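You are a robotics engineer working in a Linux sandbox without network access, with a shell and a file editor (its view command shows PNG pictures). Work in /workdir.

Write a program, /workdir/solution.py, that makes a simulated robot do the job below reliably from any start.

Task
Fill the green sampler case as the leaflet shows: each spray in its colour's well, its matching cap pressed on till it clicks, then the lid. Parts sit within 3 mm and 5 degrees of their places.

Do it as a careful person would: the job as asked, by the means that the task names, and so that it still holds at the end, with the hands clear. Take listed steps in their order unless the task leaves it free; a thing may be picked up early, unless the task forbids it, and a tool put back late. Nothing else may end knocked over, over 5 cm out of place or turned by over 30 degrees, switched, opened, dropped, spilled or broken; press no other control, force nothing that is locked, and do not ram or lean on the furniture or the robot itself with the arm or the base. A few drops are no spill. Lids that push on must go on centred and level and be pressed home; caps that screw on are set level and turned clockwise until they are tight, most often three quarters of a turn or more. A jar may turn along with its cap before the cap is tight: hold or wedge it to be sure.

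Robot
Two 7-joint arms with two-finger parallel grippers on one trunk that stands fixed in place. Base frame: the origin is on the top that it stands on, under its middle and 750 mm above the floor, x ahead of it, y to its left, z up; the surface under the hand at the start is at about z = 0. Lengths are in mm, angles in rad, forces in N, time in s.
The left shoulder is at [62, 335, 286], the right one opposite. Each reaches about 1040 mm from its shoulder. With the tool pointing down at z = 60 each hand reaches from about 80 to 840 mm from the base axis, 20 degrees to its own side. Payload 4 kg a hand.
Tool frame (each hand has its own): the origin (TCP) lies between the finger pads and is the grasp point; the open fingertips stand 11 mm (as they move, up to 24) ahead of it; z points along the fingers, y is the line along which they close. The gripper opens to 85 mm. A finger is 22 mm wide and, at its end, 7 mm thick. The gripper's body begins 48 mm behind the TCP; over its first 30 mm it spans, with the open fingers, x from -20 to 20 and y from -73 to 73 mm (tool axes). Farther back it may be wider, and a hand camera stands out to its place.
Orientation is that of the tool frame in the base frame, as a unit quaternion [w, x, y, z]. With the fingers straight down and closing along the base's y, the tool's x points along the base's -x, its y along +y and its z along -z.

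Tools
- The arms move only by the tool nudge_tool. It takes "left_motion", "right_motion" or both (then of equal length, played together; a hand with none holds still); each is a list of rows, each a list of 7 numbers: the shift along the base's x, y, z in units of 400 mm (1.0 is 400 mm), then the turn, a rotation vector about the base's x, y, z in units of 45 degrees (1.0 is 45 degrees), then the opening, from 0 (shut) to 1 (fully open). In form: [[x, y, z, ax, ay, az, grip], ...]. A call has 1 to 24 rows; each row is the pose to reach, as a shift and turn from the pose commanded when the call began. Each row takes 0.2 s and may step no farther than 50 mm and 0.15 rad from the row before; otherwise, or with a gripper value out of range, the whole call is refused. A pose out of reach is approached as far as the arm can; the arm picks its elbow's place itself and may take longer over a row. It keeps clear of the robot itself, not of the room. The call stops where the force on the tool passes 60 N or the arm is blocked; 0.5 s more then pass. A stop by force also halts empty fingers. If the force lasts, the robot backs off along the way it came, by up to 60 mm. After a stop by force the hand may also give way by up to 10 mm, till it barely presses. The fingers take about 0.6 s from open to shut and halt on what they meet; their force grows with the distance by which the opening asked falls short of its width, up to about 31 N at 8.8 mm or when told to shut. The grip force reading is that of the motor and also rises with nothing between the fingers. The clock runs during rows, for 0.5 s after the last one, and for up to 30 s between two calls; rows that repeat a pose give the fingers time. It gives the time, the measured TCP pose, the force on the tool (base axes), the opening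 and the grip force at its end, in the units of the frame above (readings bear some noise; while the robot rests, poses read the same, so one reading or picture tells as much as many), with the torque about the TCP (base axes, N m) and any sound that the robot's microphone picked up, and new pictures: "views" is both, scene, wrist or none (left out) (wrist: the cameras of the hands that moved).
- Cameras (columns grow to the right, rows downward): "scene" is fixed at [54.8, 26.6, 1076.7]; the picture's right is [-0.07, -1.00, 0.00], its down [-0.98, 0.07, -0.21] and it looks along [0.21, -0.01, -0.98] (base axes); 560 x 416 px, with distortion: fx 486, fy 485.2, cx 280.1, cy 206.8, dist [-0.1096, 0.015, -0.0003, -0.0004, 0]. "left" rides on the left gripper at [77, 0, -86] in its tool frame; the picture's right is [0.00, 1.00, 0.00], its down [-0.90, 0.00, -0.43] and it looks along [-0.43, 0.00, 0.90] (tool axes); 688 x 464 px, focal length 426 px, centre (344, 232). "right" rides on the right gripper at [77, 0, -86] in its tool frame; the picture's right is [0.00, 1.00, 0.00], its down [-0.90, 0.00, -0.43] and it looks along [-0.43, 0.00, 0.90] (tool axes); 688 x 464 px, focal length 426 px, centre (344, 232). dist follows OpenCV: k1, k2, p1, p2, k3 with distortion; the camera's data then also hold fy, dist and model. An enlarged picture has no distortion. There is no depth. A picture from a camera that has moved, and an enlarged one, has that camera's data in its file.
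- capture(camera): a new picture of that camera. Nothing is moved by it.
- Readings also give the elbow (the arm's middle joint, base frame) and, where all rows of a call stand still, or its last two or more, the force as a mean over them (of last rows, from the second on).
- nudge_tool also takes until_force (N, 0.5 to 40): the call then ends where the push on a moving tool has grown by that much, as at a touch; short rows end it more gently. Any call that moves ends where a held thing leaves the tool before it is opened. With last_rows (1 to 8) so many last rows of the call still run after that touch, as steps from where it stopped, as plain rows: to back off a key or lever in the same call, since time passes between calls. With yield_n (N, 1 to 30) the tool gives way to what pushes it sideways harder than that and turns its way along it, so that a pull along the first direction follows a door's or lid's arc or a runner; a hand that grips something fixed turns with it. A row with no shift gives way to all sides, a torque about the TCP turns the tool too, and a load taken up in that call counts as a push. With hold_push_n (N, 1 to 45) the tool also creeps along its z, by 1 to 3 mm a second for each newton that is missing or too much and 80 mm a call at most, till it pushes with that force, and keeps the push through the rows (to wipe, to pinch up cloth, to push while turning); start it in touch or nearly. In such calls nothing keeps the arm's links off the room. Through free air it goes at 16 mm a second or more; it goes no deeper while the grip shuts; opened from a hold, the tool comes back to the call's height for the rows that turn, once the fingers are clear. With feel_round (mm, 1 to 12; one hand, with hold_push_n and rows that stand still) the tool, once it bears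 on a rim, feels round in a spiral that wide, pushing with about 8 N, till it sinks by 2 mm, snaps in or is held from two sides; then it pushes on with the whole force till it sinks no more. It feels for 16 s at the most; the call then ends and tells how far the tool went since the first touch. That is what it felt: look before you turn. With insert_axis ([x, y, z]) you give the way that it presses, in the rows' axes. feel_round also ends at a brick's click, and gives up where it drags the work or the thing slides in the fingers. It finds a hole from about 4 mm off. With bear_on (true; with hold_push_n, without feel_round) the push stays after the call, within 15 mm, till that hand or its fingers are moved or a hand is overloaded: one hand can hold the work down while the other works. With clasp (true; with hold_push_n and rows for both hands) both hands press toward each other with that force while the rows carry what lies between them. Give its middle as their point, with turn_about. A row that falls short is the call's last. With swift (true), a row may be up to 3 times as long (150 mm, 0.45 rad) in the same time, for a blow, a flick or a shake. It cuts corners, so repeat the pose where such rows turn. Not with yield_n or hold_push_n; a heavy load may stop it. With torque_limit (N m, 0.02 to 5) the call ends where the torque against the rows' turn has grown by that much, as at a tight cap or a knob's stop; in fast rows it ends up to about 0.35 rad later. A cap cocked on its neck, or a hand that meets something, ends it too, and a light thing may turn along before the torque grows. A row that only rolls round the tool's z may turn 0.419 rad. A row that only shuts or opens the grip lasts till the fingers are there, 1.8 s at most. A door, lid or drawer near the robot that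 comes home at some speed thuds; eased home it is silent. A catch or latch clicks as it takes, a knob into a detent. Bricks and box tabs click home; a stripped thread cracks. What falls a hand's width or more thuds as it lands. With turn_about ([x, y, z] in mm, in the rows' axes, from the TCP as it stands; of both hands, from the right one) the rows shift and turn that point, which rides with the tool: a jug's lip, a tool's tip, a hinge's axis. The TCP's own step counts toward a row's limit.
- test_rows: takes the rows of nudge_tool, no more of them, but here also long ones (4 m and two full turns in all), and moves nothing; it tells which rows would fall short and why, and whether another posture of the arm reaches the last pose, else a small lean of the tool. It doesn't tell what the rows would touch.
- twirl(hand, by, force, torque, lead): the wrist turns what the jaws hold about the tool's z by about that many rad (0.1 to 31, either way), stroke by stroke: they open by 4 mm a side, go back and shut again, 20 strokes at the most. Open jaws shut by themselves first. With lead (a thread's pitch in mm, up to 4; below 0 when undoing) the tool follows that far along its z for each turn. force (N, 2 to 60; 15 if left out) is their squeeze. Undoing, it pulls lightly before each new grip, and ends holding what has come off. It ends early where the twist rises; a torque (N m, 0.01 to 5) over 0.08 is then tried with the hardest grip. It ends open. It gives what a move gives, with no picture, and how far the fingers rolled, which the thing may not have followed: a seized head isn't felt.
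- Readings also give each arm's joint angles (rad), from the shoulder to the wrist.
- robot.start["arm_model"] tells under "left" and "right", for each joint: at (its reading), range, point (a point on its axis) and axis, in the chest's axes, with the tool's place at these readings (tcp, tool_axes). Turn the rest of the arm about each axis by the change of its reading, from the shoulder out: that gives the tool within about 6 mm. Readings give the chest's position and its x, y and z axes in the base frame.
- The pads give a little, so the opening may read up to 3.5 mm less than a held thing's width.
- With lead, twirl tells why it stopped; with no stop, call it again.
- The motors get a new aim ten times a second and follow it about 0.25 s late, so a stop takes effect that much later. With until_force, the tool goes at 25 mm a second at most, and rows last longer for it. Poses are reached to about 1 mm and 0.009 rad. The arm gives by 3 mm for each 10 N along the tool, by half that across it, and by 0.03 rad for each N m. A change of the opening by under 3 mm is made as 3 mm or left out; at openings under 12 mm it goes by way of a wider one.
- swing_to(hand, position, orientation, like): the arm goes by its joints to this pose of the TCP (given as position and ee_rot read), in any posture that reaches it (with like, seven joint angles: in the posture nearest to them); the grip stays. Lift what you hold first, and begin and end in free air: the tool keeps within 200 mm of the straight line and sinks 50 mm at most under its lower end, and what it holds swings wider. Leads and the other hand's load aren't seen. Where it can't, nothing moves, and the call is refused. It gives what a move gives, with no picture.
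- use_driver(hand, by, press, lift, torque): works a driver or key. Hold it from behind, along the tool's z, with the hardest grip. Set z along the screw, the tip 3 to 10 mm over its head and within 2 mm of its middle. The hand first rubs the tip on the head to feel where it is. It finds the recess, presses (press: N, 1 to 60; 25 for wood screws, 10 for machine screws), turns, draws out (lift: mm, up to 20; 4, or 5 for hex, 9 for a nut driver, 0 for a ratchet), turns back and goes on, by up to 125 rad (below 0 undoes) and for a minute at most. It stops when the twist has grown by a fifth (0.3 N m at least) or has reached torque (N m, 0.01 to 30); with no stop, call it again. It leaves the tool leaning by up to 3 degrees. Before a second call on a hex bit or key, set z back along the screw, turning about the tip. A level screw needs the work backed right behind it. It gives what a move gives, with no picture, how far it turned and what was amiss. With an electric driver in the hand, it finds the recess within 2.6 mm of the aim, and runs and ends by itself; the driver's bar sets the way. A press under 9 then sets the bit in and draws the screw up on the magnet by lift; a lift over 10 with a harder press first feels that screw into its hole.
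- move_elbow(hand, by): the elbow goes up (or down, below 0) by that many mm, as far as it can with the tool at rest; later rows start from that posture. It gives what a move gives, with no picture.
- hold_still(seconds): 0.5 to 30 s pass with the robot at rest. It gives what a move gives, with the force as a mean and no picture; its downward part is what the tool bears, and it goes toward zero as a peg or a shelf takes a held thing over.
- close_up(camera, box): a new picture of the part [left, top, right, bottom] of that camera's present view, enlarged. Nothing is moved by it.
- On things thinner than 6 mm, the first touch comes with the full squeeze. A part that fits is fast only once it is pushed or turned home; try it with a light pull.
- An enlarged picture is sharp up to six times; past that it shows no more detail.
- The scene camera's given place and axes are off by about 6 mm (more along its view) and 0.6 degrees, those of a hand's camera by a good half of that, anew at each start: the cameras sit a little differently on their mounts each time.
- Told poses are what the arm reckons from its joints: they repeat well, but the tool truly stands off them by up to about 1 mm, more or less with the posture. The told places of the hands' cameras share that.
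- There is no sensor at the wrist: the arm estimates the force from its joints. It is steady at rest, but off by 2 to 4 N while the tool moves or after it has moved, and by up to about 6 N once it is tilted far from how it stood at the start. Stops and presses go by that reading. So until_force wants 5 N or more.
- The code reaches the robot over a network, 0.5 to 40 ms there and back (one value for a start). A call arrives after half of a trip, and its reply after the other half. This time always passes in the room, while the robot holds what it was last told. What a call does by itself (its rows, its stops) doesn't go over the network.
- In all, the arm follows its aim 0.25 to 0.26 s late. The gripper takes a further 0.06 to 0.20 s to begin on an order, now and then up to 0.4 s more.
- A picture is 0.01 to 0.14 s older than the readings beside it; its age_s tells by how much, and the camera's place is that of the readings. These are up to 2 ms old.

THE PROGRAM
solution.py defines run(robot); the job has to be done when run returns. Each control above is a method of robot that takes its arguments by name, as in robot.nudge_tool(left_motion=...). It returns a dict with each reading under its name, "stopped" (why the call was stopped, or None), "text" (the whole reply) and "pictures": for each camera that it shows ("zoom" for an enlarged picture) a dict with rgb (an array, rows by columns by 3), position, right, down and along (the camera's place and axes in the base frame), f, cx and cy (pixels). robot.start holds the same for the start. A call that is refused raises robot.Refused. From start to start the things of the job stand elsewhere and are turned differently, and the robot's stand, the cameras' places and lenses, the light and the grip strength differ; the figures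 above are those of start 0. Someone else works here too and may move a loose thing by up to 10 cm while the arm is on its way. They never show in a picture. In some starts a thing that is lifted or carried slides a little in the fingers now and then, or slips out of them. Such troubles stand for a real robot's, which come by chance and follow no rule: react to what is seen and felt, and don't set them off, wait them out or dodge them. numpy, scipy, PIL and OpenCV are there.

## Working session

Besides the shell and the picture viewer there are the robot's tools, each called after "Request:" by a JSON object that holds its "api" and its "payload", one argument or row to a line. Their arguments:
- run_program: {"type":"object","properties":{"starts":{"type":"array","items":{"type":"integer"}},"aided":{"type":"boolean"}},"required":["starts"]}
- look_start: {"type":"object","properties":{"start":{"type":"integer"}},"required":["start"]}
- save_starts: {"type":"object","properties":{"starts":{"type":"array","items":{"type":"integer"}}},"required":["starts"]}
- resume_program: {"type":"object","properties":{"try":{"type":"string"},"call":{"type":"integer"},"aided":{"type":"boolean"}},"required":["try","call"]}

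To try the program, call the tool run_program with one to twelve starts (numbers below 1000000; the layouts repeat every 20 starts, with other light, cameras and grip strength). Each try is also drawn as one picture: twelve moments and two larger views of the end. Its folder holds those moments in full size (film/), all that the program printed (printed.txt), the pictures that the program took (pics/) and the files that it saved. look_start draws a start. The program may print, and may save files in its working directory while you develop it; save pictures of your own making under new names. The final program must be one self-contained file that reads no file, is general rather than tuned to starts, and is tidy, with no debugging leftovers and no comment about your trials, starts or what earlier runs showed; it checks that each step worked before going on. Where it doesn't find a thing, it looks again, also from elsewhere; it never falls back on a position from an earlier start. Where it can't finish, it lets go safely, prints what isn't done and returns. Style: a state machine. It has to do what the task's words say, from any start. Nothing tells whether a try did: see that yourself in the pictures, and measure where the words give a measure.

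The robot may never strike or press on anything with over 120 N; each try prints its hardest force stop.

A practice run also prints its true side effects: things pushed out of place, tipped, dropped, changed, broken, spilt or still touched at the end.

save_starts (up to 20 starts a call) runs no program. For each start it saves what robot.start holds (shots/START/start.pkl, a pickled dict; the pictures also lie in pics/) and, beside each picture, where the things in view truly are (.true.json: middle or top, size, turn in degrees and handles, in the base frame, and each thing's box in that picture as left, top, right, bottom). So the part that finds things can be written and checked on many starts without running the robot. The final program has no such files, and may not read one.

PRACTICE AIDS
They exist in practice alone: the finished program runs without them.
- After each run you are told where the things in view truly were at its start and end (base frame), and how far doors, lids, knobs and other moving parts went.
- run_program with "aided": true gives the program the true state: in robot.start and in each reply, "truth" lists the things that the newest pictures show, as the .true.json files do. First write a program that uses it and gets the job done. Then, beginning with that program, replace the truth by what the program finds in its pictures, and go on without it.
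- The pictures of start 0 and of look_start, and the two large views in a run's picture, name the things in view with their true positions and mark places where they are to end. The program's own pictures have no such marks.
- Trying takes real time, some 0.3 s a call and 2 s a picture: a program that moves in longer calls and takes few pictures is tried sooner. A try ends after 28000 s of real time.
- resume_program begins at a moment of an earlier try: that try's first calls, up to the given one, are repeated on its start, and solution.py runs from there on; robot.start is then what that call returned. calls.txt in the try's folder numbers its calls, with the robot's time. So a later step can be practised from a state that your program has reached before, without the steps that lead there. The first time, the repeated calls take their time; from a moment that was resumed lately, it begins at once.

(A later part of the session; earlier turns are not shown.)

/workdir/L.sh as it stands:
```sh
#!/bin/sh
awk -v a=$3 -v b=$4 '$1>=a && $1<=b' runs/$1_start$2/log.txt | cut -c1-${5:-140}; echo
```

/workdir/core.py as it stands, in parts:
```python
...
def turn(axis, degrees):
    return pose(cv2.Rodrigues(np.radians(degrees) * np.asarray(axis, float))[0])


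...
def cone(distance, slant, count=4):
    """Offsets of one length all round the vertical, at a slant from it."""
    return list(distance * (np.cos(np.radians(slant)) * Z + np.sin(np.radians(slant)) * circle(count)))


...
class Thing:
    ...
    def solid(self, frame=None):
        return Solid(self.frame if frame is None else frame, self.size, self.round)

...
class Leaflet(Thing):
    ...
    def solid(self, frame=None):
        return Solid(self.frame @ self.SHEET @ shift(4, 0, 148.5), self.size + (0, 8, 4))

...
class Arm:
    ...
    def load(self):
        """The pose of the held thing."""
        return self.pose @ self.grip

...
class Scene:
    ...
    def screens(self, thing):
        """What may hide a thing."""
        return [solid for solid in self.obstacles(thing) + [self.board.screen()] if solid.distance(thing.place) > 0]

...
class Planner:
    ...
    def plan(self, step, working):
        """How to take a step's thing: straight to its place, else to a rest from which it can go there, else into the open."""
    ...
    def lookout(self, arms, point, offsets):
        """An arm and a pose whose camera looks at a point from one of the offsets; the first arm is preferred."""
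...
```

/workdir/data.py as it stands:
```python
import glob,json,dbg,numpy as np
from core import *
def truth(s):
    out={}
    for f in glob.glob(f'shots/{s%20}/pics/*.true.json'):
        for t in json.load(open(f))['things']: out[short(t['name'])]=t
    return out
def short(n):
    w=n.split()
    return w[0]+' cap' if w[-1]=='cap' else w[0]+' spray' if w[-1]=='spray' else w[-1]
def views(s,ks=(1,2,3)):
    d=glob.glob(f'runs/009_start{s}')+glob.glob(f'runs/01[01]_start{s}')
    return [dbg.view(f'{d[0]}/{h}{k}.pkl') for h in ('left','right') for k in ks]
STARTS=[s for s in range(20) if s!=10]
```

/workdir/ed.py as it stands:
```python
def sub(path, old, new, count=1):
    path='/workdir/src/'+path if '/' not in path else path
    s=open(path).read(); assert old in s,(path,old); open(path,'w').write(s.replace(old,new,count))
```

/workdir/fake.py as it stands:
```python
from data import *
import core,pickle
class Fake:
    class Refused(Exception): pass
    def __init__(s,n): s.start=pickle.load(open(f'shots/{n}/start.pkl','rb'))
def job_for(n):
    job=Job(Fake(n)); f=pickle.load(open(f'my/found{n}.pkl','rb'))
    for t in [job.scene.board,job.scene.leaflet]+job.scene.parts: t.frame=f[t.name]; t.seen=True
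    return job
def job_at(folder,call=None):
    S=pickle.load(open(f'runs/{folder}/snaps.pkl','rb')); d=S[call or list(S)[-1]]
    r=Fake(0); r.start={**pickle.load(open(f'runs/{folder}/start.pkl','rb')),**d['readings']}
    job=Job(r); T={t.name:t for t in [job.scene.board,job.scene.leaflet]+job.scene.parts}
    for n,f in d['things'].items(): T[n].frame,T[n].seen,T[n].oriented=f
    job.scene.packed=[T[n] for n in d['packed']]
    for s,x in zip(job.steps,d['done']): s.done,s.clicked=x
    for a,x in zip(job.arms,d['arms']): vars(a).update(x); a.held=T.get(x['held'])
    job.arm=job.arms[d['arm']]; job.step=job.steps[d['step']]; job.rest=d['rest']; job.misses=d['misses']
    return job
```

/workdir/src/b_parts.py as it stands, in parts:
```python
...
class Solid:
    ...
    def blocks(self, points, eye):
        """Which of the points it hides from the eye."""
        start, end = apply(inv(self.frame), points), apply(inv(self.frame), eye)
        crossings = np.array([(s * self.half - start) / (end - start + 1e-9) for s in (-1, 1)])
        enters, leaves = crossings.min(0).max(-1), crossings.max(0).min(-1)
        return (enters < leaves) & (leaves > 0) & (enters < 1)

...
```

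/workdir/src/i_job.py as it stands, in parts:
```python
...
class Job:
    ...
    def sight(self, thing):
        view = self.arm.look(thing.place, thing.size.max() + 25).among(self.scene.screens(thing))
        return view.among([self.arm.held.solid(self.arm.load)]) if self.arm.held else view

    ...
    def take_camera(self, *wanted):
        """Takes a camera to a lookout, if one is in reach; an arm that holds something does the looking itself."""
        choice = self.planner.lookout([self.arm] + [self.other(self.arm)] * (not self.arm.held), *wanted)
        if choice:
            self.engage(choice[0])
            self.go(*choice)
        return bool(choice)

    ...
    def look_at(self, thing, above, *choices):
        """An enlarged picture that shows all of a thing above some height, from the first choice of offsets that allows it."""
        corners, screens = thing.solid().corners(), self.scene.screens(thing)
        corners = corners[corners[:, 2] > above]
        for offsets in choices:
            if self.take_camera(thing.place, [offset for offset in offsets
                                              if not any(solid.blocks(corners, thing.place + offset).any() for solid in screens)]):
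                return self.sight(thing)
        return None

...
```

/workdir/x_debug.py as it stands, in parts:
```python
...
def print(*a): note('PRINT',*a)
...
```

View /workdir/my/m1.png

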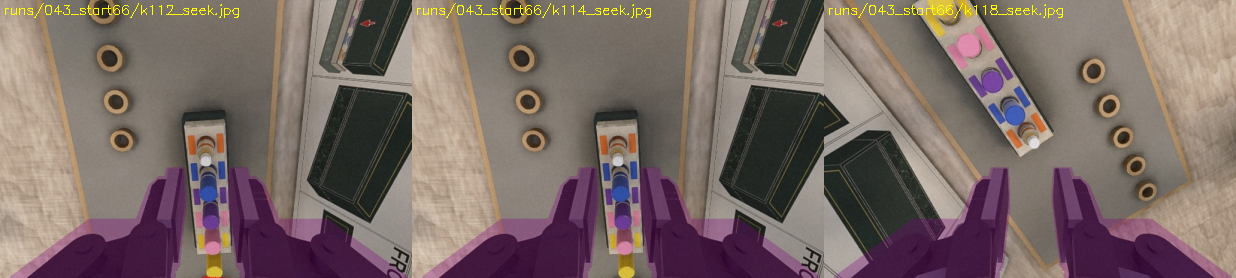

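```bash
cd /workdir && cat > t_i66.py <<'E'
from fake import *
import pickle
S=pickle.load(open('runs/043_start66/snaps.pkl','rb')); print(list(S)[-5:])
job=job_at('043_start66')
sc=job.scene; cap=sc.caps[4]
np.set_printoptions(precision=2,suppress=True)
print(cap.frame,cap.seen,cap.oriented); print(sc.lid.frame,sc.lid.seen); print(sc.board.frame); print(sc.leaflet.frame)
corners=cap.solid().corners(); corners=corners[corners[:,2]>0]
for d,s in ((210,17),(300,27)):
    for off in cone(d,s,12):
        b=[i for i,solid in enumerate(sc.screens(cap)) if solid.blocks(corners,cap.place+off).any()]
        print(d,s,off,b, job.planner.lookout(job.arms,cap.place,[off]) is not None)
for i,s in enumerate(sc.screens(cap)): print(i,s.frame[:3,3],s.size if hasattr(s,'size') else vars(s))
E
python3 t_i66.py; cat src/b_parts.py
```

```text
[417, 419, 421, 423, 428]
[[  -0.     -0.55   -0.83  391.65]
 [   0.     -0.83    0.55 -346.96]
 [  -1.      0.      0.      8.37]
 [   0.      0.      0.      1.  ]] True False
[[   0.07   -1.     -0.    385.25]
 [   1.      0.07    0.   -212.38]
 [  -0.     -0.      1.     42.76]
 [   0.      0.      0.      1.  ]] True
[[  0.02   1.    -0.   332.46]
 [ -1.     0.02  -0.     4.61]
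 [ -0.     0.     1.     4.21]
 [  0.     0.     0.     1.  ]]
[[  1.    -0.03   0.   498.54]
 [  0.03   1.    -0.    86.  ]
 [ -0.     0.     1.     0.01]
 [  0.     0.     0.     1.  ]]
210 17 [ 61.4    0.   200.82] [32] True
210 17 [ 53.17  30.7  200.82] [32] True
210 17 [ 30.7   53.17 200.82] [32] True
210 17 [  0.    61.4  200.82] [32] True
210 17 [-30.7   53.17 200.82] [32] True
210 17 [-53.17  30.7  200.82] [32] True
210 17 [-61.4    0.   200.82] [32] True
210 17 [-53.17 -30.7  200.82] [32] True
210 17 [-30.7  -53.17 200.82] [32] True
210 17 [ -0.   -61.4  200.82] [32] True
210 17 [ 30.7  -53.17 200.82] [32] True
210 17 [ 53.17 -30.7  200.82] [32] True
300 27 [136.2   0.  267.3] [32] True
300 27 [117.95  68.1  267.3 ] [32] True
300 27 [ 68.1  117.95 267.3 ] [32] True
300 27 [  0.  136.2 267.3] [15, 32] True
300 27 [-68.1  117.95 267.3 ] [32] True
300 27 [-117.95   68.1   267.3 ] [32] True
300 27 [-136.2    0.   267.3] [32] True
300 27 [-117.95  -68.1   267.3 ] [32] True
300 27 [ -68.1  -117.95  267.3 ] [32] True
300 27 [  -0.  -136.2  267.3] [32] True
300 27 [  68.1  -117.95  267.3 ] [32] True
300 27 [117.95 -68.1  267.3 ] [32] True
0 [830.   0. 500.] {'frame': array([[  1.,   0.,   0., 830.],
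       [  0.,   1.,   0.,   0.],
       [  0.,   0.,   1., 500.],
       [  0.,   0.,   0.,   1.]]), 'half': array([ 100., 2000., 1000.]), 'round': False}
1 [  0.   0. 550.] {'frame': array([[  1.,   0.,   0.,   0.],
       [  0.,   1.,   0.,   0.],
       [  0.,   0.,   1., 550.],
       [  0.,   0.,   0.,   1.]]), 'half': array([ 35.,  35., 550.]), 'round': True}
2 [ 0.  0. 45.] {'frame': array([[ 1.,  0.,  0.,  0.],
       [ 0.,  1.,  0.,  0.],
       [ 0.,  0.,  1., 45.],
       [ 0.,  0.,  0.,  1.]]), 'half': array([52., 52., 45.]), 'round': True}
3 [ 0.  0. 94.] {'frame': array([[ 1.,  0.,  0.,  0.],
       [ 0.,  1.,  0.,  0.],
       [ 0.,  0.,  1., 94.],
       [ 0.,  0.,  0.,  1.]]), 'half': array([70., 31., 12.]), 'round': False}
4 [ 60. 330. 170.] {'frame': array([[  1.,   0.,   0.,  60.],
       [  0.,   1.,   0., 330.],
       [  0.,   0.,   1., 170.],
       [  0.,   0.,   0.,   1.]]), 'half': array([ 49.,  49., 170.]), 'round': True}
5 [  60. -330.  170.] {'frame': array([[   1.,    0.,    0.,   60.],
       [   0.,    1.,    0., -330.],
       [   0.,    0.,    1.,  170.],
       [   0.,    0.,    0.,    1.]]), 'half': array([ 49.,  49., 170.]), 'round': True}
6 [272.85 111.6   14.71] {'frame': array([[  1.  ,   0.  ,   0.  , 272.85],
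       [  0.  ,   1.  ,   0.  , 111.6 ],
       [  0.  ,   0.  ,   1.  ,  14.71],
       [  0.  ,   0.  ,   0.  ,   1.  ]]), 'half': array([14., 14.,  6.]), 'round': True}
7 [271.86 159.59  14.72] {'frame': array([[  1.  ,   0.  ,   0.  , 271.86],
       [  0.  ,   1.  ,   0.  , 159.59],
       [  0.  ,   0.  ,   1.  ,  14.72],
       [  0.  ,   0.  ,   0.  ,   1.  ]]), 'half': array([14., 14.,  6.]), 'round': True}
8 [270.88 207.58  14.73] {'frame': array([[  1.  ,   0.  ,   0.  , 270.88],
       [  0.  ,   1.  ,   0.  , 207.58],
       [  0.  ,   0.  ,   1.  ,  14.73],
       [  0.  ,   0.  ,   0.  ,   1.  ]]), 'half': array([14., 14.,  6.]), 'round': True}
9 [269.89 255.57  14.73] {'frame': array([[  1.  ,   0.  ,   0.  , 269.89],
       [  0.  ,   1.  ,   0.  , 255.57],
       [  0.  ,   0.  ,   1.  ,  14.73],
       [  0.  ,   0.  ,   0.  ,   1.  ]]), 'half': array([14., 14.,  6.]), 'round': True}
10 [268.91 303.56  14.74] {'frame': array([[  1.  ,   0.  ,   0.  , 268.91],
       [  0.  ,   1.  ,   0.  , 303.56],
       [  0.  ,   0.  ,   1.  ,  14.74],
       [  0.  ,   0.  ,   0.  ,   1.  ]]), 'half': array([14., 14.,  6.]), 'round': True}
11 [570.14  87.88 130.16] {'frame': array([[  0.89,  -0.03,   0.46, 570.14],
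       [  0.02,   1.  ,   0.01,  87.88],
       [ -0.46,   0.  ,   0.89, 130.16],
       [  0.  ,   0.  ,   0.  ,   1.  ]]), 'half': array([  6. , 214. , 150.5]), 'round': False}
12 [613.68  89.15  36.94] {'frame': array([[  1.  ,  -0.03,   0.  , 613.68],
       [  0.03,   1.  ,  -0.  ,  89.15],
       [ -0.  ,   0.  ,   1.  ,  36.94],
       [  0.  ,   0.  ,   0.  ,   1.  ]]), 'half': array([ 80. , 214. ,  37.5]), 'round': False}
13 [633.86  89.68  74.34] {'frame': array([[  1.  ,  -0.03,   0.  , 633.86],
       [  0.03,   1.  ,  -0.  ,  89.68],
       [ -0.  ,   0.  ,   1.  ,  74.34],
       [  0.  ,   0.  ,   0.  ,   1.  ]]), 'half': array([ 60., 214.,  75.]), 'round': False}
14 [659.08  90.34 119.22] {'frame': array([[  1.  ,  -0.03,   0.  , 659.08],
       [  0.03,   1.  ,  -0.  ,  90.34],
       [ -0.  ,   0.  ,   1.  , 119.22],
       [  0.  ,   0.  ,   0.  ,   1.  ]]), 'half': array([ 35., 214., 120.]), 'round': False}
15 [ 385.25 -212.38   42.76] {'frame': array([[   0.07,   -1.  ,   -0.  ,  385.25],
       [   1.  ,    0.07,    0.  , -212.38],
       [  -0.  ,   -0.  ,    1.  ,   42.76],
       [   0.  ,    0.  ,    0.  ,    1.  ]]), 'half': array([89., 25., 35.]), 'round': False}
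16 [379.26  56.72  24.37] {'frame': array([[ -0.06,  -1.  ,  -0.  , 379.26],
       [  1.  ,  -0.06,   0.  ,  56.72],
       [ -0.  ,  -0.  ,   1.  ,  24.37],
       [  0.  ,   0.  ,   0.  ,   1.  ]]), 'half': array([89., 25., 16.]), 'round': False}
17 [379.24  56.75  34.37] {'frame': array([[ -0.06,  -1.  ,   0.  , 379.24],
       [  1.  ,  -0.06,   0.  ,  56.75],
       [  0.  ,  -0.  ,   1.  ,  34.37],
       [  0.  ,   0.  ,   0.  ,   1.  ]]), 'half': array([85.4, 21.4, 23. ]), 'round': False}
18 [384.72  -6.66  57.39] {'frame': array([[ -0.06,  -1.  ,  -0.01, 384.72],
       [  1.  ,  -0.06,  -0.01,  -6.66],
       [  0.01,  -0.02,   1.  ,  57.39],
       [  0.  ,   0.  ,   0.  ,   1.  ]]), 'half': array([ 8.,  8., 26.]), 'round': True}
19 [384.2   -6.97  92.38] {'frame': array([[ -0.06,  -1.  ,  -0.01, 384.2 ],
       [  1.  ,  -0.06,  -0.01,  -6.97],
       [  0.01,  -0.02,   1.  ,  92.38],
       [  0.  ,   0.  ,   0.  ,   1.  ]]), 'half': array([5.85, 5.85, 9.  ]), 'round': True}
20 [381.77  25.82  57.1 ] {'frame': array([[  0.19,  -0.98,   0.02, 381.77],
       [  0.98,   0.19,  -0.  ,  25.82],
       [  0.  ,   0.02,   1.  ,  57.1 ],
       [  0.  ,   0.  ,   0.  ,   1.  ]]), 'half': array([ 8.,  8., 26.]), 'round': True}
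21 [382.54  25.65  92.09] {'frame': array([[  0.19,  -0.98,   0.02, 382.54],
       [  0.98,   0.19,  -0.  ,  25.65],
       [  0.  ,   0.02,   1.  ,  92.09],
       [  0.  ,   0.  ,   0.  ,   1.  ]]), 'half': array([5.85, 5.85, 9.  ]), 'round': True}
22 [380.57  57.06  57.3 ] {'frame': array([[ -0.06,  -1.  ,  -0.02, 380.57],
       [  1.  ,  -0.06,   0.  ,  57.06],
       [ -0.  ,  -0.02,   1.  ,  57.3 ],
       [  0.  ,   0.  ,   0.  ,   1.  ]]), 'half': array([ 8.,  8., 26.]), 'round': True}
23 [379.85  57.17  92.29] {'frame': array([[ -0.06,  -1.  ,  -0.02, 379.85],
       [  1.  ,  -0.06,   0.  ,  57.17],
       [ -0.  ,  -0.02,   1.  ,  92.29],
       [  0.  ,   0.  ,   0.  ,   1.  ]]), 'half': array([5.85, 5.85, 9.  ]), 'round': True}
24 [377.86  87.68  57.06] {'frame': array([[  0.2 ,  -0.98,  -0.  , 377.86],
       [  0.98,   0.2 ,   0.02,  87.68],
       [ -0.02,  -0.01,   1.  ,  57.06],
       [  0.  ,   0.  ,   0.  ,   1.  ]]), 'half': array([ 8.,  8., 26.]), 'round': True}
25 [377.79  88.51  92.05] {'frame': array([[  0.2 ,  -0.98,  -0.  , 377.79],
       [  0.98,   0.2 ,   0.02,  88.51],
       [ -0.02,  -0.01,   1.  ,  92.05],
       [  0.  ,   0.  ,   0.  ,   1.  ]]), 'half': array([5.85, 5.85, 9.  ]), 'round': True}
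26 [375.61 120.97  56.72] {'frame': array([[  0.2 ,  -0.98,   0.  , 375.61],
       [  0.98,   0.2 ,   0.01, 120.97],
       [ -0.01,   0.  ,   1.  ,  56.72],
       [  0.  ,   0.  ,   0.  ,   1.  ]]), 'half': array([ 8.,  8., 26.]), 'round': True}
27 [375.68 121.21  91.72] {'frame': array([[  0.2 ,  -0.98,   0.  , 375.68],
       [  0.98,   0.2 ,   0.01, 121.21],
       [ -0.01,   0.  ,   1.  ,  91.72],
       [  0.  ,   0.  ,   0.  ,   1.  ]]), 'half': array([5.85, 5.85, 9.  ]), 'round': True}
28 [384.23  -8.24  94.33] {'frame': array([[ -0.06,  -1.  ,   0.  , 384.23],
       [  1.  ,  -0.06,  -0.  ,  -8.24],
       [  0.  ,   0.  ,   1.  ,  94.33],
       [  0.  ,   0.  ,   0.  ,   1.  ]]), 'half': array([ 8.5,  8.5, 11. ]), 'round': True}
29 [382.74  26.12  94.33] {'frame': array([[  0.19,  -0.98,   0.01, 382.74],
       [  0.98,   0.19,  -0.  ,  26.12],
       [ -0.  ,   0.01,   1.  ,  94.33],
       [  0.  ,   0.  ,   0.  ,   1.  ]]), 'half': array([ 8.5,  8.5, 11. ]), 'round': True}
30 [380.07  58.89  94.73] {'frame': array([[ -0.06,  -1.  ,  -0.01, 380.07],
       [  1.  ,  -0.06,   0.  ,  58.89],
       [ -0.  ,  -0.01,   1.  ,  94.73],
       [  0.  ,   0.  ,   0.  ,   1.  ]]), 'half': array([ 8.5,  8.5, 11. ]), 'round': True}
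31 [377.58  89.04  94.07] {'frame': array([[  0.2 ,  -0.98,   0.  , 377.58],
       [  0.98,   0.2 ,  -0.  ,  89.04],
       [  0.  ,   0.  ,   1.  ,  94.07],
       [  0.  ,   0.  ,   0.  ,   1.  ]]), 'half': array([ 8.5,  8.5, 11. ]), 'round': True}
32 [332.46   4.61   2.21] {'frame': array([[  0.02,   1.  ,  -0.  , 332.46],
       [ -1.  ,   0.02,  -0.  ,   4.61],
       [ -0.  ,   0.  ,   1.  ,   2.21],
       [  0.  ,   0.  ,   0.  ,   1.  ]]), 'half': array([340. , 132.5,   4.5]), 'round': False}

# --------------------------------------------------------------------------- the hand and solids

NOMINAL_MOUNT = shift(77.0, 0.0, -85.6) @ turn(Y, -25.48) @ turn(Z, 90)
DOWN = turn(Y, 180)
OPEN = 85.0

COLOURS = ("yellow", "pink", "purple", "blue", "orange")


def fingertip(gap):
    """How far the fingertips stand ahead of the TCP."""
    return 11.4 + 54.0 * (np.sqrt(1 - ((gap / 2 - 5.1) / 57.15) ** 2) - 0.755)


def hand_hulls(gap):
    """Corner points of the convex pieces of both fingers, in the tool frame."""
    tip, y = fingertip(gap), gap / 2
    pad = [(x, y + t, z) for t in (0, 7) for x, z in
           ((11, tip - 38), (11, tip - 3), (10, tip - 1), (8, tip), (-8, tip), (-10, tip - 1), (-11, tip - 3), (-11, tip - 38))]
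    back = [(x, y + t, tip + z) for x in (-7.5, 7.5) for t, z in ((7, -5), (11, -5), (14, -12), (15, -42), (0, -42))]
    links = [(x, b, c) for x in (-16, 16) for b, c in
             ((y + 1, tip - 42), (y + 27, tip - 42), (66 + gap / 11, -70), (66 + gap / 11, -92), (6, -92))]
    return [np.array(piece, float) * (1, s, 1) for piece in (pad, back, links) for s in (1, -1)]


def hand_balls(gap):
    """The hand as balls (x, y, z, radius) in the tool frame; fine ones at the fingertips."""
    tip, y = fingertip(gap), gap / 2
    rim = [(x, tip - 1) for x in (-7, -3.5, 0, 3.5, 7)] + [(x, tip - z) for x in (-10, 10) for z in (1, 4, 7, 11, 15, 20, 25, 31, 37)]
    balls = [(x, y + t, z, 1.0) for x, z in rim for t in (1, 3.5, 6)]
    balls += [(x, y + 4, tip - z, 4.0) for x in (-4, 4) for z in (6, 14, 22, 30)]
    balls += [(x, y + 10, tip - z, 4.0) for x in (-4, 4) for z in (10, 16, 22, 28, 34)]
    for s in np.linspace(0, 1, 5):
        balls += [(x, (y + 18) * (1 - s) + (57 + gap / 11) * s, (tip - 49) * (1 - s) - 78 * s, 9.0) for x in (-7, 7)]
        balls += [(x, (y + 8) * (1 - s) + 14 * s, (tip - 46) * (1 - s) - 78 * s, 8.0) for x in (-12, 12)]
    balls += [(0, 14, -68, 20), (0, 28, -90, 22), (-42, 8, -101, 16), (-42, 8, -116, 16), (86, 6, -104, 19),
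              (55, 0, -120, 10), (66, 28, -158, 21), (66, 0, -158, 21)]
    balls = np.array(balls, float)
    wrist = [(0, 0, -z, 41) for z in (122, 150, 180, 210, 240)] + [(0, 0, -z, 52) for z in (275, 310)]
    return np.vstack([balls, balls * (1, -1, 1, 1), wrist])


class Solid:
    """A box or a cylinder about the middle of a frame, for keeping clear of."""

    def __init__(self, frame, size, round_=False):
        self.frame, self.half, self.round = frame, np.asarray(size, float) / 2, round_

    def distance(self, points):
        x, y, z = (np.abs(points @ axis - self.frame[:3, 3] @ axis) for axis in self.frame[:3, :3].T)
        over = [np.sqrt(x * x + y * y) - self.half[0]] if self.round else [x - self.half[0], y - self.half[1]]
        over.append(z - self.half[2])
        return np.sqrt(sum(np.maximum(a, 0) ** 2 for a in over)) + np.minimum(functools.reduce(np.maximum, over), 0)

    def blocks(self, points, eye):
        """Which of the points it hides from the eye."""
        start, end = apply(inv(self.frame), points), apply(inv(self.frame), eye)
        crossings = np.array([(s * self.half - start) / (end - start + 1e-9) for s in (-1, 1)])
        enters, leaves = crossings.min(0).max(-1), crossings.max(0).min(-1)
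        return (enters < leaves) & (leaves > 0) & (enters < 1)

    def corners(self):
        if self.round:
            ring = np.linspace(0, 2 * np.pi, 24, endpoint=False)
            local = np.array([(np.cos(a), np.sin(a), z) for a in ring for z in (-1, 1)])
        else:
            local = grid((-1, 1), (-1, 1), (-1, 1))
        return apply(self.frame, local * self.half)

    def balls(self):
        radius = min(self.half.min(), 8.0)
        spans = [np.linspace(radius - h, h - radius, 1 + int(np.ceil(2 * (h - radius) / 12))) for h in self.half]
        points = apply(self.frame, grid(*spans))
        return np.c_[points, np.full(len(points), radius)]


def clearance(balls, frames, solids):
    """For each frame, the least distance of the balls, given in that frame, from the solids."""
    frames = np.reshape(frames, (-1, 4, 4))
    least = np.full(len(frames), 60.0)
    for group in filter(len, (balls[balls[:, 3] <= 5], balls[balls[:, 3] > 5])):
        points = group[:, :3] @ frames[:, :3, :3].transpose(0, 2, 1) + frames[:, None, :3, 3]
        centres, spread = points.mean(1), (norm(group[:, :3] - group[:, :3].mean(0), axis=1) + group[:, 3]).max()
        for solid in solids:
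            near = solid.distance(centres) - spread < least
            if near.any():
                least[near] = np.minimum(least[near], (solid.distance(points[near]) - group[:, 3]).min(1))
    return least


TABLE = Solid(shift(0, 0, -100), (4000, 4000, 200))
FIXTURES = [Solid(shift(830, 0, 500), (200, 4000, 2000)),       # the wall behind the table
            Solid(shift(0, 0, 550), (70, 70, 1100), True),      # the trunk, its foot and its plate
            Solid(shift(0, 0, 45), (104, 104, 90), True),
            Solid(shift(0, 0, 94), (140, 62, 24)),
            Solid(shift(60, 330, 170), (98, 98, 340), True),    # the bases of the arms
            Solid(shift(60, -330, 170), (98, 98, 340), True)]
```

View /workdir/runs/043_start66/film.png

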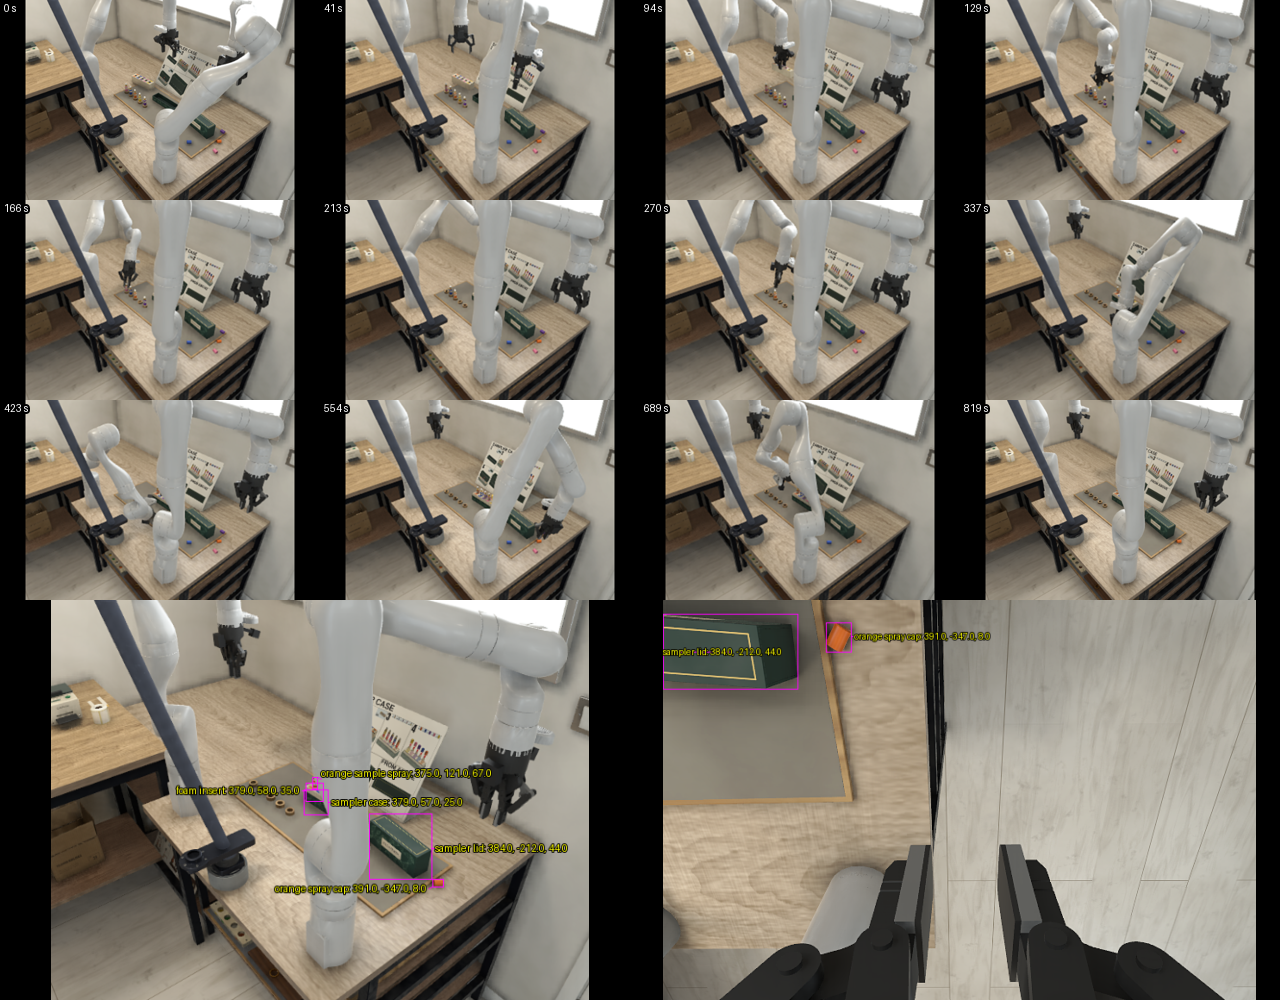

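```bash
cd /workdir && cat src/g_steps.py; cat > t_i66.py <<'E'
from fake import *
import pickle,time
job=job_at('043_start66')
sc=job.scene; cap=sc.caps[4]
np.set_printoptions(precision=2,suppress=True)
job.planner.doubt=0
for flip in (0,1):
    if flip: cap.frame=cap.frame@turn(X,180)
    cap.oriented=True
    try:
        t=time.time(); p=job.planner.plan(job.step,job.arm); print(p.cost,p.arm.name,p.hold,p.aspect@p.hold,p.rest,time.time()-t)
    except Trouble as e: print(e)
E
python3 t_i66.py
```

```text
# --------------------------------------------------------------------------- the steps

RELEASE = 6.0  # how much wider than a thing the fingers open to let it go
SEATED = (3, 3, 3, 3, 3, 3)  # how far a thing may be off when it is looked for on its base


def from_above(z, gap):
    """The tool's pose in a standing thing's frame, with the fingertips at that height."""
    return shift(0, 0, z + fingertip(gap)) @ DOWN


def slanted(thing, lean, camera_up, end):
    """The tool's pose in the frame of a round thing, leaning from its z toward its x.

    The pads reach down its z as far as the given end, and stop short of the far side.
    """
    frame = turn(Y, lean) @ DOWN @ turn(Z, 180 if camera_up else 0)
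    corners = apply(frame, grid((-11, 11), (0,), (fingertip(thing.size[0]),)))
    return shift(1.3 - thing.size[0] / 2 - corners[:, 0].min(), 0, end - corners[:, 2].min()) @ frame


def endwise(thing, lean, aside, height):
    """The tool's pose for taking a round thing by its ends, with the fingertips that far short of its axis."""
    return turn(Z, lean) @ turn(Y, 90) @ shift(0, aside, height + fingertip(thing.size[2])) @ DOWN @ turn(Z, 90)


def either_way(holds):
    """The holds on a round thing, and the same with its ends swapped."""
    return [(flip @ hold, cost) for hold, cost in holds for flip in (np.eye(4), turn(X, 180))]


class Step:
    """Takes one thing to its place on a base.

    A hold is the tool's pose in the thing's frame; each comes with a cost.
    """

    spare = 9.0             # how much wider than the thing the fingers open to take it
    closed = 0.0            # the opening that is asked while it is held
    viewpoints = ((0, 0, 0), (0, 0, 30))  # from where the base can be looked at: along the tool's x and y, and up
    looks = 1               # how many of them are used
    entry = 0.0             # how far above its goal the thing first meets the base
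    base_slack, clicked = None, False

    def __init__(self, scene, thing, base):
        self.scene, self.thing, self.base, self.done, self.tries = scene, thing, base, False, 0

    def handling_holds(self):
        """Holds that serve to set the thing down so that it can be taken to its place."""
        return self.holds()

    def clearing_holds(self):
        """Holds that serve to get the thing out of a tight spot."""
        return [(hold @ shift(z=-3) @ turn(Y, lean), abs(lean) / 30) for hold, _ in self.holds() for lean in (15, -15, 30, -30)]

    def is_held(self, arm):
        return max(self.closed + 1.5, 10) < arm.gap < arm.width + 3

    def lead(self, arm, goal, pivot, stages, force):
        """Leads the thing through stages (shift from the goal, pitch and roll about a pivot).

        Says whether it got through them all without meeting anything.
        """
        way = [goal @ shift(x, y, z) @ shift(*pivot) @ turn(Y, pitch) @ turn(X, roll) @ inv(shift(*pivot)) @ inv(arm.grip)
               for x, y, z, pitch, roll in stages]
        return not arm.follow(through([arm.aim] + way, stride=1.5, degrees=1.5), 1, free=False, until_force=force)["stopped"]

    def aim(self, arm, goal):
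        """Brings the thing's lower end exactly over its place."""
        target = moved(goal, (self.entry + 3.5) * Z) @ inv(arm.grip)
        arm.steer(target, apply(arm.grip, -self.thing.size[2] / 2 * Z))

    def guesses(self):
        """Where the thing may be after it was let go over its base."""
        return [self.thing.frame, self.goal_like(self.thing.frame)]

    def goal_like(self, frame):
        return min(self.goals(), key=lambda goal: angle(goal[:3, 0], frame[:3, 0]))

    def is_home(self):
        off = self.thing.place - self.goals()[0][:3, 3]
        return self.thing.seen and angle(self.thing.frame[:3, 2], Z) < 4.5 and abs(off[2]) < 2.2 and norm(off[:2]) < 12

    def conclude(self):
        self.done = True
        self.scene.packed.append(self.thing)


class InsertStep(Step):
    """The foam is squeezed narrow; one end dips into the case and pushes it into line."""

    spare, closed, entry, looks = 28.0, 24.0, 29.0, 2
    viewpoints = ((30, 85, 35), (30, -85, 35), (30, 65, 70), (30, -65, 70))

    def holds(self):
        return [(spin @ from_above(9.5, 43), 0.0) for spin in spins(180)]

    def goals(self):
        return [self.base.frame @ shift(z=10) @ spin for spin in spins(180)]

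    def seat(self, arm, goal):
        stages = ((-3, 0, 33, 3.5, 0), (-3, 0, 23.5, 3.5, 0), (1.5, 0, 23.5, 3.5, 0), (3, 0, 23.5, 0, 0), (3, 0, 20, 0, 0))
        return self.lead(arm, goal, (85.4, 0, -23), stages, 8) and arm.lower(28, 9, 2.5)

    def conclude(self):
        """From now on the case is found by the insert, which hides it."""
        super().conclude()
        self.base.frame = level(self.thing.place - 10 * Z, heading(self.thing.frame))


class SprayStep(Step):
    entry = 26.0

    def holds(self):
        return [(from_above(-4, 16), 0.0)] + [(slanted(self.thing, lean, camera_up, -4), lean / 30 + 0.8 * (not camera_up))
                                              for lean in (15, 30, 45) for camera_up in (True, False)]

    def handling_holds(self):
        return [(slanted(self.thing, 90, camera_up, -15), 0.0) for camera_up in (True, False)] + self.holds()

    def clearing_holds(self):
        return either_way((slanted(self.thing, lean, camera_up, end), abs(end + 13) / 20)
                          for lean in (0, 20, 50, 70, 90) for camera_up in (True, False) for end in (-28, -13, 0))

    def goals(self):
        return [self.base.seat(self.thing.mark) @ spin for spin in spins()]

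    def seat(self, arm, goal):
        self.aim(arm, goal)
        arm.lower(12, 7, 1.5)
        return arm.load[2, 3] - goal[2, 3] < self.entry - 5.5 and arm.lower(self.entry, 7, 2.5)


class CapStep(Step):
    """The cap goes over the head tilted, slides down one side of it onto the collar, and is pressed till it clicks."""

    entry, looks, base_slack = 18.0, 2, SEATED
    viewpoints = ((0, 55, 25), (0, -55, 25), (0, 25, 45), (0, -25, 45), (0, 0, 10), (0, 0, 60))

    def holds(self):
        return ([(slanted(self.thing, lean, True, -14.5), cost) for lean, cost in ((42, 0.0), (35, 0.1), (52, 0.3))]
                + [(slanted(self.thing, lean, True, -9.5), 1.0) for lean in (25, 35)])

    def handling_holds(self):
        return either_way([(slanted(self.thing, 90, camera_up, -11), 0.0) for camera_up in (True, False)]
                          + [(slanted(self.thing, lean, True, -9.5), 1.0) for lean in (58, 50)])

    def clearing_holds(self):
        across = [(slanted(self.thing, lean, camera_up, end), abs(end + 12) / 10) for lean in (0, 25, 50, 70, 90)
                  for camera_up in (True, False) for end in (-14.5, -9.5, -4.5, -0.5)]
        by_ends = [(endwise(self.thing, lean, aside, height), 1.2 + height / 12 + abs(aside) / 10)
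                   for lean in (0, 20, -20, 40, -40) for aside in (0, 5, -5) for height in (-5, -1, 2)]
        return either_way(across + by_ends)

    def goals(self):
        return [level(self.base.crown()[:3, 3], heading(self.scene.insert.frame)) @ spin for spin in spins(10)]

    def seat(self, arm, goal):
        pivot, clicks = (0, 0, -11), arm.link.clicks
        self.aim(arm, goal @ shift(*pivot) @ turn(Y, -10) @ inv(shift(*pivot)))
        self.lead(arm, goal, pivot, ((0, 0, 15, -10, 0), (-2.5, 0, 12, -10, 0), (-2.5, 0, 6, -10, 0), (0, 0, 5, 0, 0), (0, 0, 1.5, 0, 0)), 7)
        if arm.load[2, 3] - goal[2, 3] < 4.2:
            for force in (20, 28, 36):
                if arm.link.clicks == clicks:
                    arm.lower(0.7 * force + 4, force, 1.5)
                    arm.follow([arm.pose], free=False)
        self.clicked = arm.link.clicks > clicks
        return self.clicked

    def guesses(self):
        return [moved(self.base.crown(), height * Z) for height in (0, 4, 9)]

    def is_home(self):
        return super().is_home() and self.clicked


class LidStep(Step):
    """The lid is held lightly, so that it keeps its width; one corner dips first and draws the case into line."""

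    spare, closed, entry, looks = 28.0, 46.0, 17.0, 2
    viewpoints = ((25, 100, 0), (25, -100, 0), (25, 80, 40), (25, -80, 40))

    def holds(self):
        return [(spin @ from_above(11, 50), 0.0) for spin in spins(180)]

    def goals(self):
        return [self.base.frame @ shift(z=41) @ spin for spin in spins(180)]

    def seat(self, arm, goal):
        stages = ((2.5, 2.5, 20, 3, -10), (2.5, 2.5, 11.5, 3, -10), (-1, 2.5, 11.5, 3, -10), (-2.5, 2.5, 11.5, 0, -10),
                  (-2.5, -1.5, 11.5, 0, -10), (-3, -4, 11.5, 0, 0), (-3.5, -4.5, 9, 0, 0), (-3, -4, 5, 0, 0))
        return self.lead(arm, goal, (86, 22, -35), stages, 8) and arm.lower(12, 8, 1.5)
1.5582016640259337 right [[ -0.64   0.    -0.77  18.67]
 [ -0.    -1.     0.    -0.  ]
 [ -0.77   0.     0.64 -23.7 ]
 [  0.     0.     0.     1.  ]] [[   0.64   -0.55   -0.54  411.39]
 [  -0.42   -0.83    0.36 -360.08]
 [  -0.64    0.     -0.77   27.03]
 [   0.      0.      0.      1.  ]] [[ -0.     0.5    0.87 360.  ]
 [ -0.    -0.87   0.5  240.  ]
 [  1.     0.     0.    17.5 ]
 [  0.     0.     0.     1.  ]] 1.435638666152954
1.558201664025934 right [[-0.64  0.   -0.77 18.67]
 [ 0.    1.    0.    0.  ]
 [ 0.77  0.   -0.64 23.7 ]
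 [ 0.    0.    0.    1.  ]] [[   0.64   -0.55   -0.54  411.39]
 [  -0.42   -0.83    0.36 -360.08]
 [  -0.64    0.     -0.77   27.03]
 [   0.      0.      0.      1.  ]] [[  0.     0.5   -0.87 280.  ]
 [ -0.     0.87   0.5    0.  ]
 [  1.     0.     0.    17.5 ]
 [  0.     0.     0.     1.  ]] 1.7958743572235107
```

```bash
cd /workdir && python3 - <<'E'
from ed import sub
sub('i_job.py','''        """An enlarged picture that shows all of a thing above some height, from the first choice of offsets that allows it."""
        corners, screens = thing.solid().corners(), self.scene.screens(thing)
        corners = corners[corners[:, 2] > above]
        for offsets in choices:
            if self.take_camera(thing.place, [offset for offset in offsets
                                              if not any(solid.blocks(corners, thing.place + offset).any() for solid in screens)]):
                return self.sight(thing)
''','''        """An enlarged picture of a thing above some height, from the first choice of offsets that hides little of it."""
        corners, screens = thing.solid().corners(), self.scene.screens(thing)
        corners = corners[corners[:, 2] > above]

        def hidden(offset):
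            return np.any([solid.blocks(corners, thing.place + offset) for solid in screens], 0).mean()

        for most, offsets in itertools.product((0, 0.12, 0.3, 0.6), choices):
            if self.take_camera(thing.place, [offset for offset in offsets if hidden(offset) <= most]):
                return self.sight(thing)
''')
E
cat build.sh; for s in 53 57 58; do echo == $s; ./L.sh 043 $s 0 2000 150 | grep -B9 -A1 "did not go home" | grep -v -E "cpu"; done
```

```text
#!/bin/sh
# ./build.sh            -> solution.py with debugging;  ./build.sh final -> clean;  ./build.sh FOLDER CALL -> resume
cd /workdir; cat src/[a-z]_*.py > core.py
if [ "$1" = final ]; then cp core.py solution.py; else cat core.py x_debug.py > solution.py; fi
if [ -n "$2" ]; then printf 'def run(robot): restore(robot,"%s",%s).run(State.CHOOSE)\n' "$1" "$2" >> solution.py; fi
python3 -m py_compile core.py solution.py
== 53
238   see blue spray 0.85 1.41 [-0.6  0.3 -0.1 -0.5  1.1  0.1] err [ 0.1  0.4 -0.5] k029
242   see blue spray 0.90 1.47 [-1.2 -0.6 -0.5 -0.1  0.1  0.1] err [-1.  -0.1 -1. ] k030
249   grip 0.96 171 [ 0.2 -0.1  0.   0.1 -0.2 -0.2] 16.00 err [-1.4 -1.3 -1.4] k031
249 PLACE blue spray #132
252   see insert 0.94 1.33 [ 0.4  0.4  0.3 -0.1  0.1  0.1] err [ 0.3 -0.1 -1. ] k032
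257   grip 0.86 170 [-0.   0.   0.   0.1  0.2 -0.1] 16.00 err [-0.7  0.9 -1.1] k033
262   felt 7 h 22.42
262   seat False [ 0.3  0.2 22.4 -0.6  0.2 -0.2] [ 0.4 -0.1  1.2]
262 PRINT Trouble: the blue spray did not go home.
262 RECOVER blue spray #141
264   grip 0.89 172 [ 0.   0.  -0.   0.  -0.2 -0.1] 16.00 err [-0.9  1.1 -1.2] k034
264 PLACE blue spray #143
266   see insert 0.91 1.15 [-0.3  0.1 -0.4 -0.1  0.2 -0.3] err [ 0.1  0.  -1.4] k035
270   grip 0.82 170 [-0.  -0.   0.1 -0.   0.1  0. ] 16.00 err [-1.4  0.6 -0.6] k036
276   felt 7 h 22.67
276   seat False [ 0.1  1.  22.7 -1.  -0.3 -0.1] [ 0.  -0.5  0.2]
276 PRINT Trouble: the blue spray did not go home.
276 RECOVER blue spray #152
--
355 PICK yellow cap #202
372   see yellow cap 0.89 1.65 [ 0.2 -0.8 -0.1  0.   0.   0.1] err [-0.  -0.3  0.7] k052
377   see yellow cap 0.77 1.27 [-0.   0.2 -0.3  0.   0.   0.4] err [-0.1 -0.2  0.3] k053
384   grip 0.97 62 [ 0.2 -0.   0.1 -0.3 -0.3  0.5] 16.30 err [ 0.2 -0.5  0.7] k054
384 PLACE yellow cap #216
393   see yellow spray 0.88 1.54 [-1.3  1.  -0.9 -0.4 -1.9 -0. ] err [ 0.4 -0.4 -1. ] k055 k056
396   grip 1.00 62 [-0.1  0.   0.   0.  -0.1 -0. ] 16.30 err [-0.6  0.4 -0.3] k057
404   seat False [ 0.1 -0.6  4.4 -0.2  0.1  0.2] [-3.9  0.7  4. ]
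404 PRINT Trouble: the yellow cap did not go home.
404 RECOVER yellow cap #228
== 57
347 PICK yellow cap #191
351   see yellow cap 1.00 1.75 [ 0.7 -0.   0.3 -0.  -0.1  0. ] err [-0.4  0.4  0.3] k051
357   see yellow cap 0.86 1.38 [-0.3  0.3 -0.2 -0.  -0.   0.2] err [-0.7  0.7  0.1] k052
361   grip 1.00 63 [ 0.3 -0.   0.3 -0.   0.2  0.1] 16.30 err [-0.6  0.7 -0.1] k053
361 PLACE yellow cap #200
366   see yellow spray 0.84 1.24 [ 2.6 -1.1 -0.  -0.4 -0.  -0. ] err [-0.2 -1.3 -1.8] k054
369   grip 1.00 63 [-0.1 -0.   0.1  0.  -0.1 -0. ] 16.30 err [-0.4 -0.3 -0.9] k055
378   seat False [ 0.2 -0.8  5.   0.   0.3  0.1] [ 0.5 -1.   6.2]
378 PRINT Trouble: the yellow cap did not go home.
378 RECOVER yellow cap #209
== 58
379 PICK yellow cap #200
388   see yellow cap 0.94 1.74 [-0.5  0.6  0.1  0.1 -0.1  0. ] err [0.6 1.2 0.3] k051
394   see yellow cap 0.75 1.50 [-0.  -0.4 -0.1 -0.   0.   0.1] err [0.5 0.8 0.2] k052
398   grip 1.00 64 [ 0.3 -0.   0.6  0.1 -0.3 -0.1] 16.40 err [ 0.1  0.2 -0.5] k053
398 PLACE yellow cap #211
405   see yellow spray 0.89 1.57 [ 1.  -0.7  0.1  0.7 -1.5 -0. ] err [ 2.2  0.3 -0.7] k054 k055
409   grip 1.00 64 [ 0.   0.1 -0.  -0.1 -0.1  0.2] 16.40 err [ 0.4  0.3 -0.5] k056
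417   seat False [-0.3  0.3  5.5  0.2  0.1 -0. ] [0.6 0.1 4.9]
417 PRINT Trouble: the yellow cap did not go home.
417 RECOVER yellow cap #222
419   grip 0.98 63 [ 0.2  0.1 -0.2 -0.1  0.2  0.1] 16.40 err [ 0.8  0.1 -0.8] k057
419 PLACE yellow cap #224
423   see yellow spray 0.86 1.60 [-0.7 -0.2 -0.1  0.1  0.2  0. ] err [ 1.5  1.1 -0.8] k058 k059
427   grip 1.00 64 [-0.3 -0.1  0.3  0.1 -0.1 -0.1] 16.40 err [ 0.7  0.2 -0.3] k060
433   seat False [-3.8  1.1  6.7  0.5 -9.8 -0.1] [ 0.4 -0.2  2.9]
433 PRINT Trouble: the yellow cap did not go home.
433 RECOVER yellow cap #235
```

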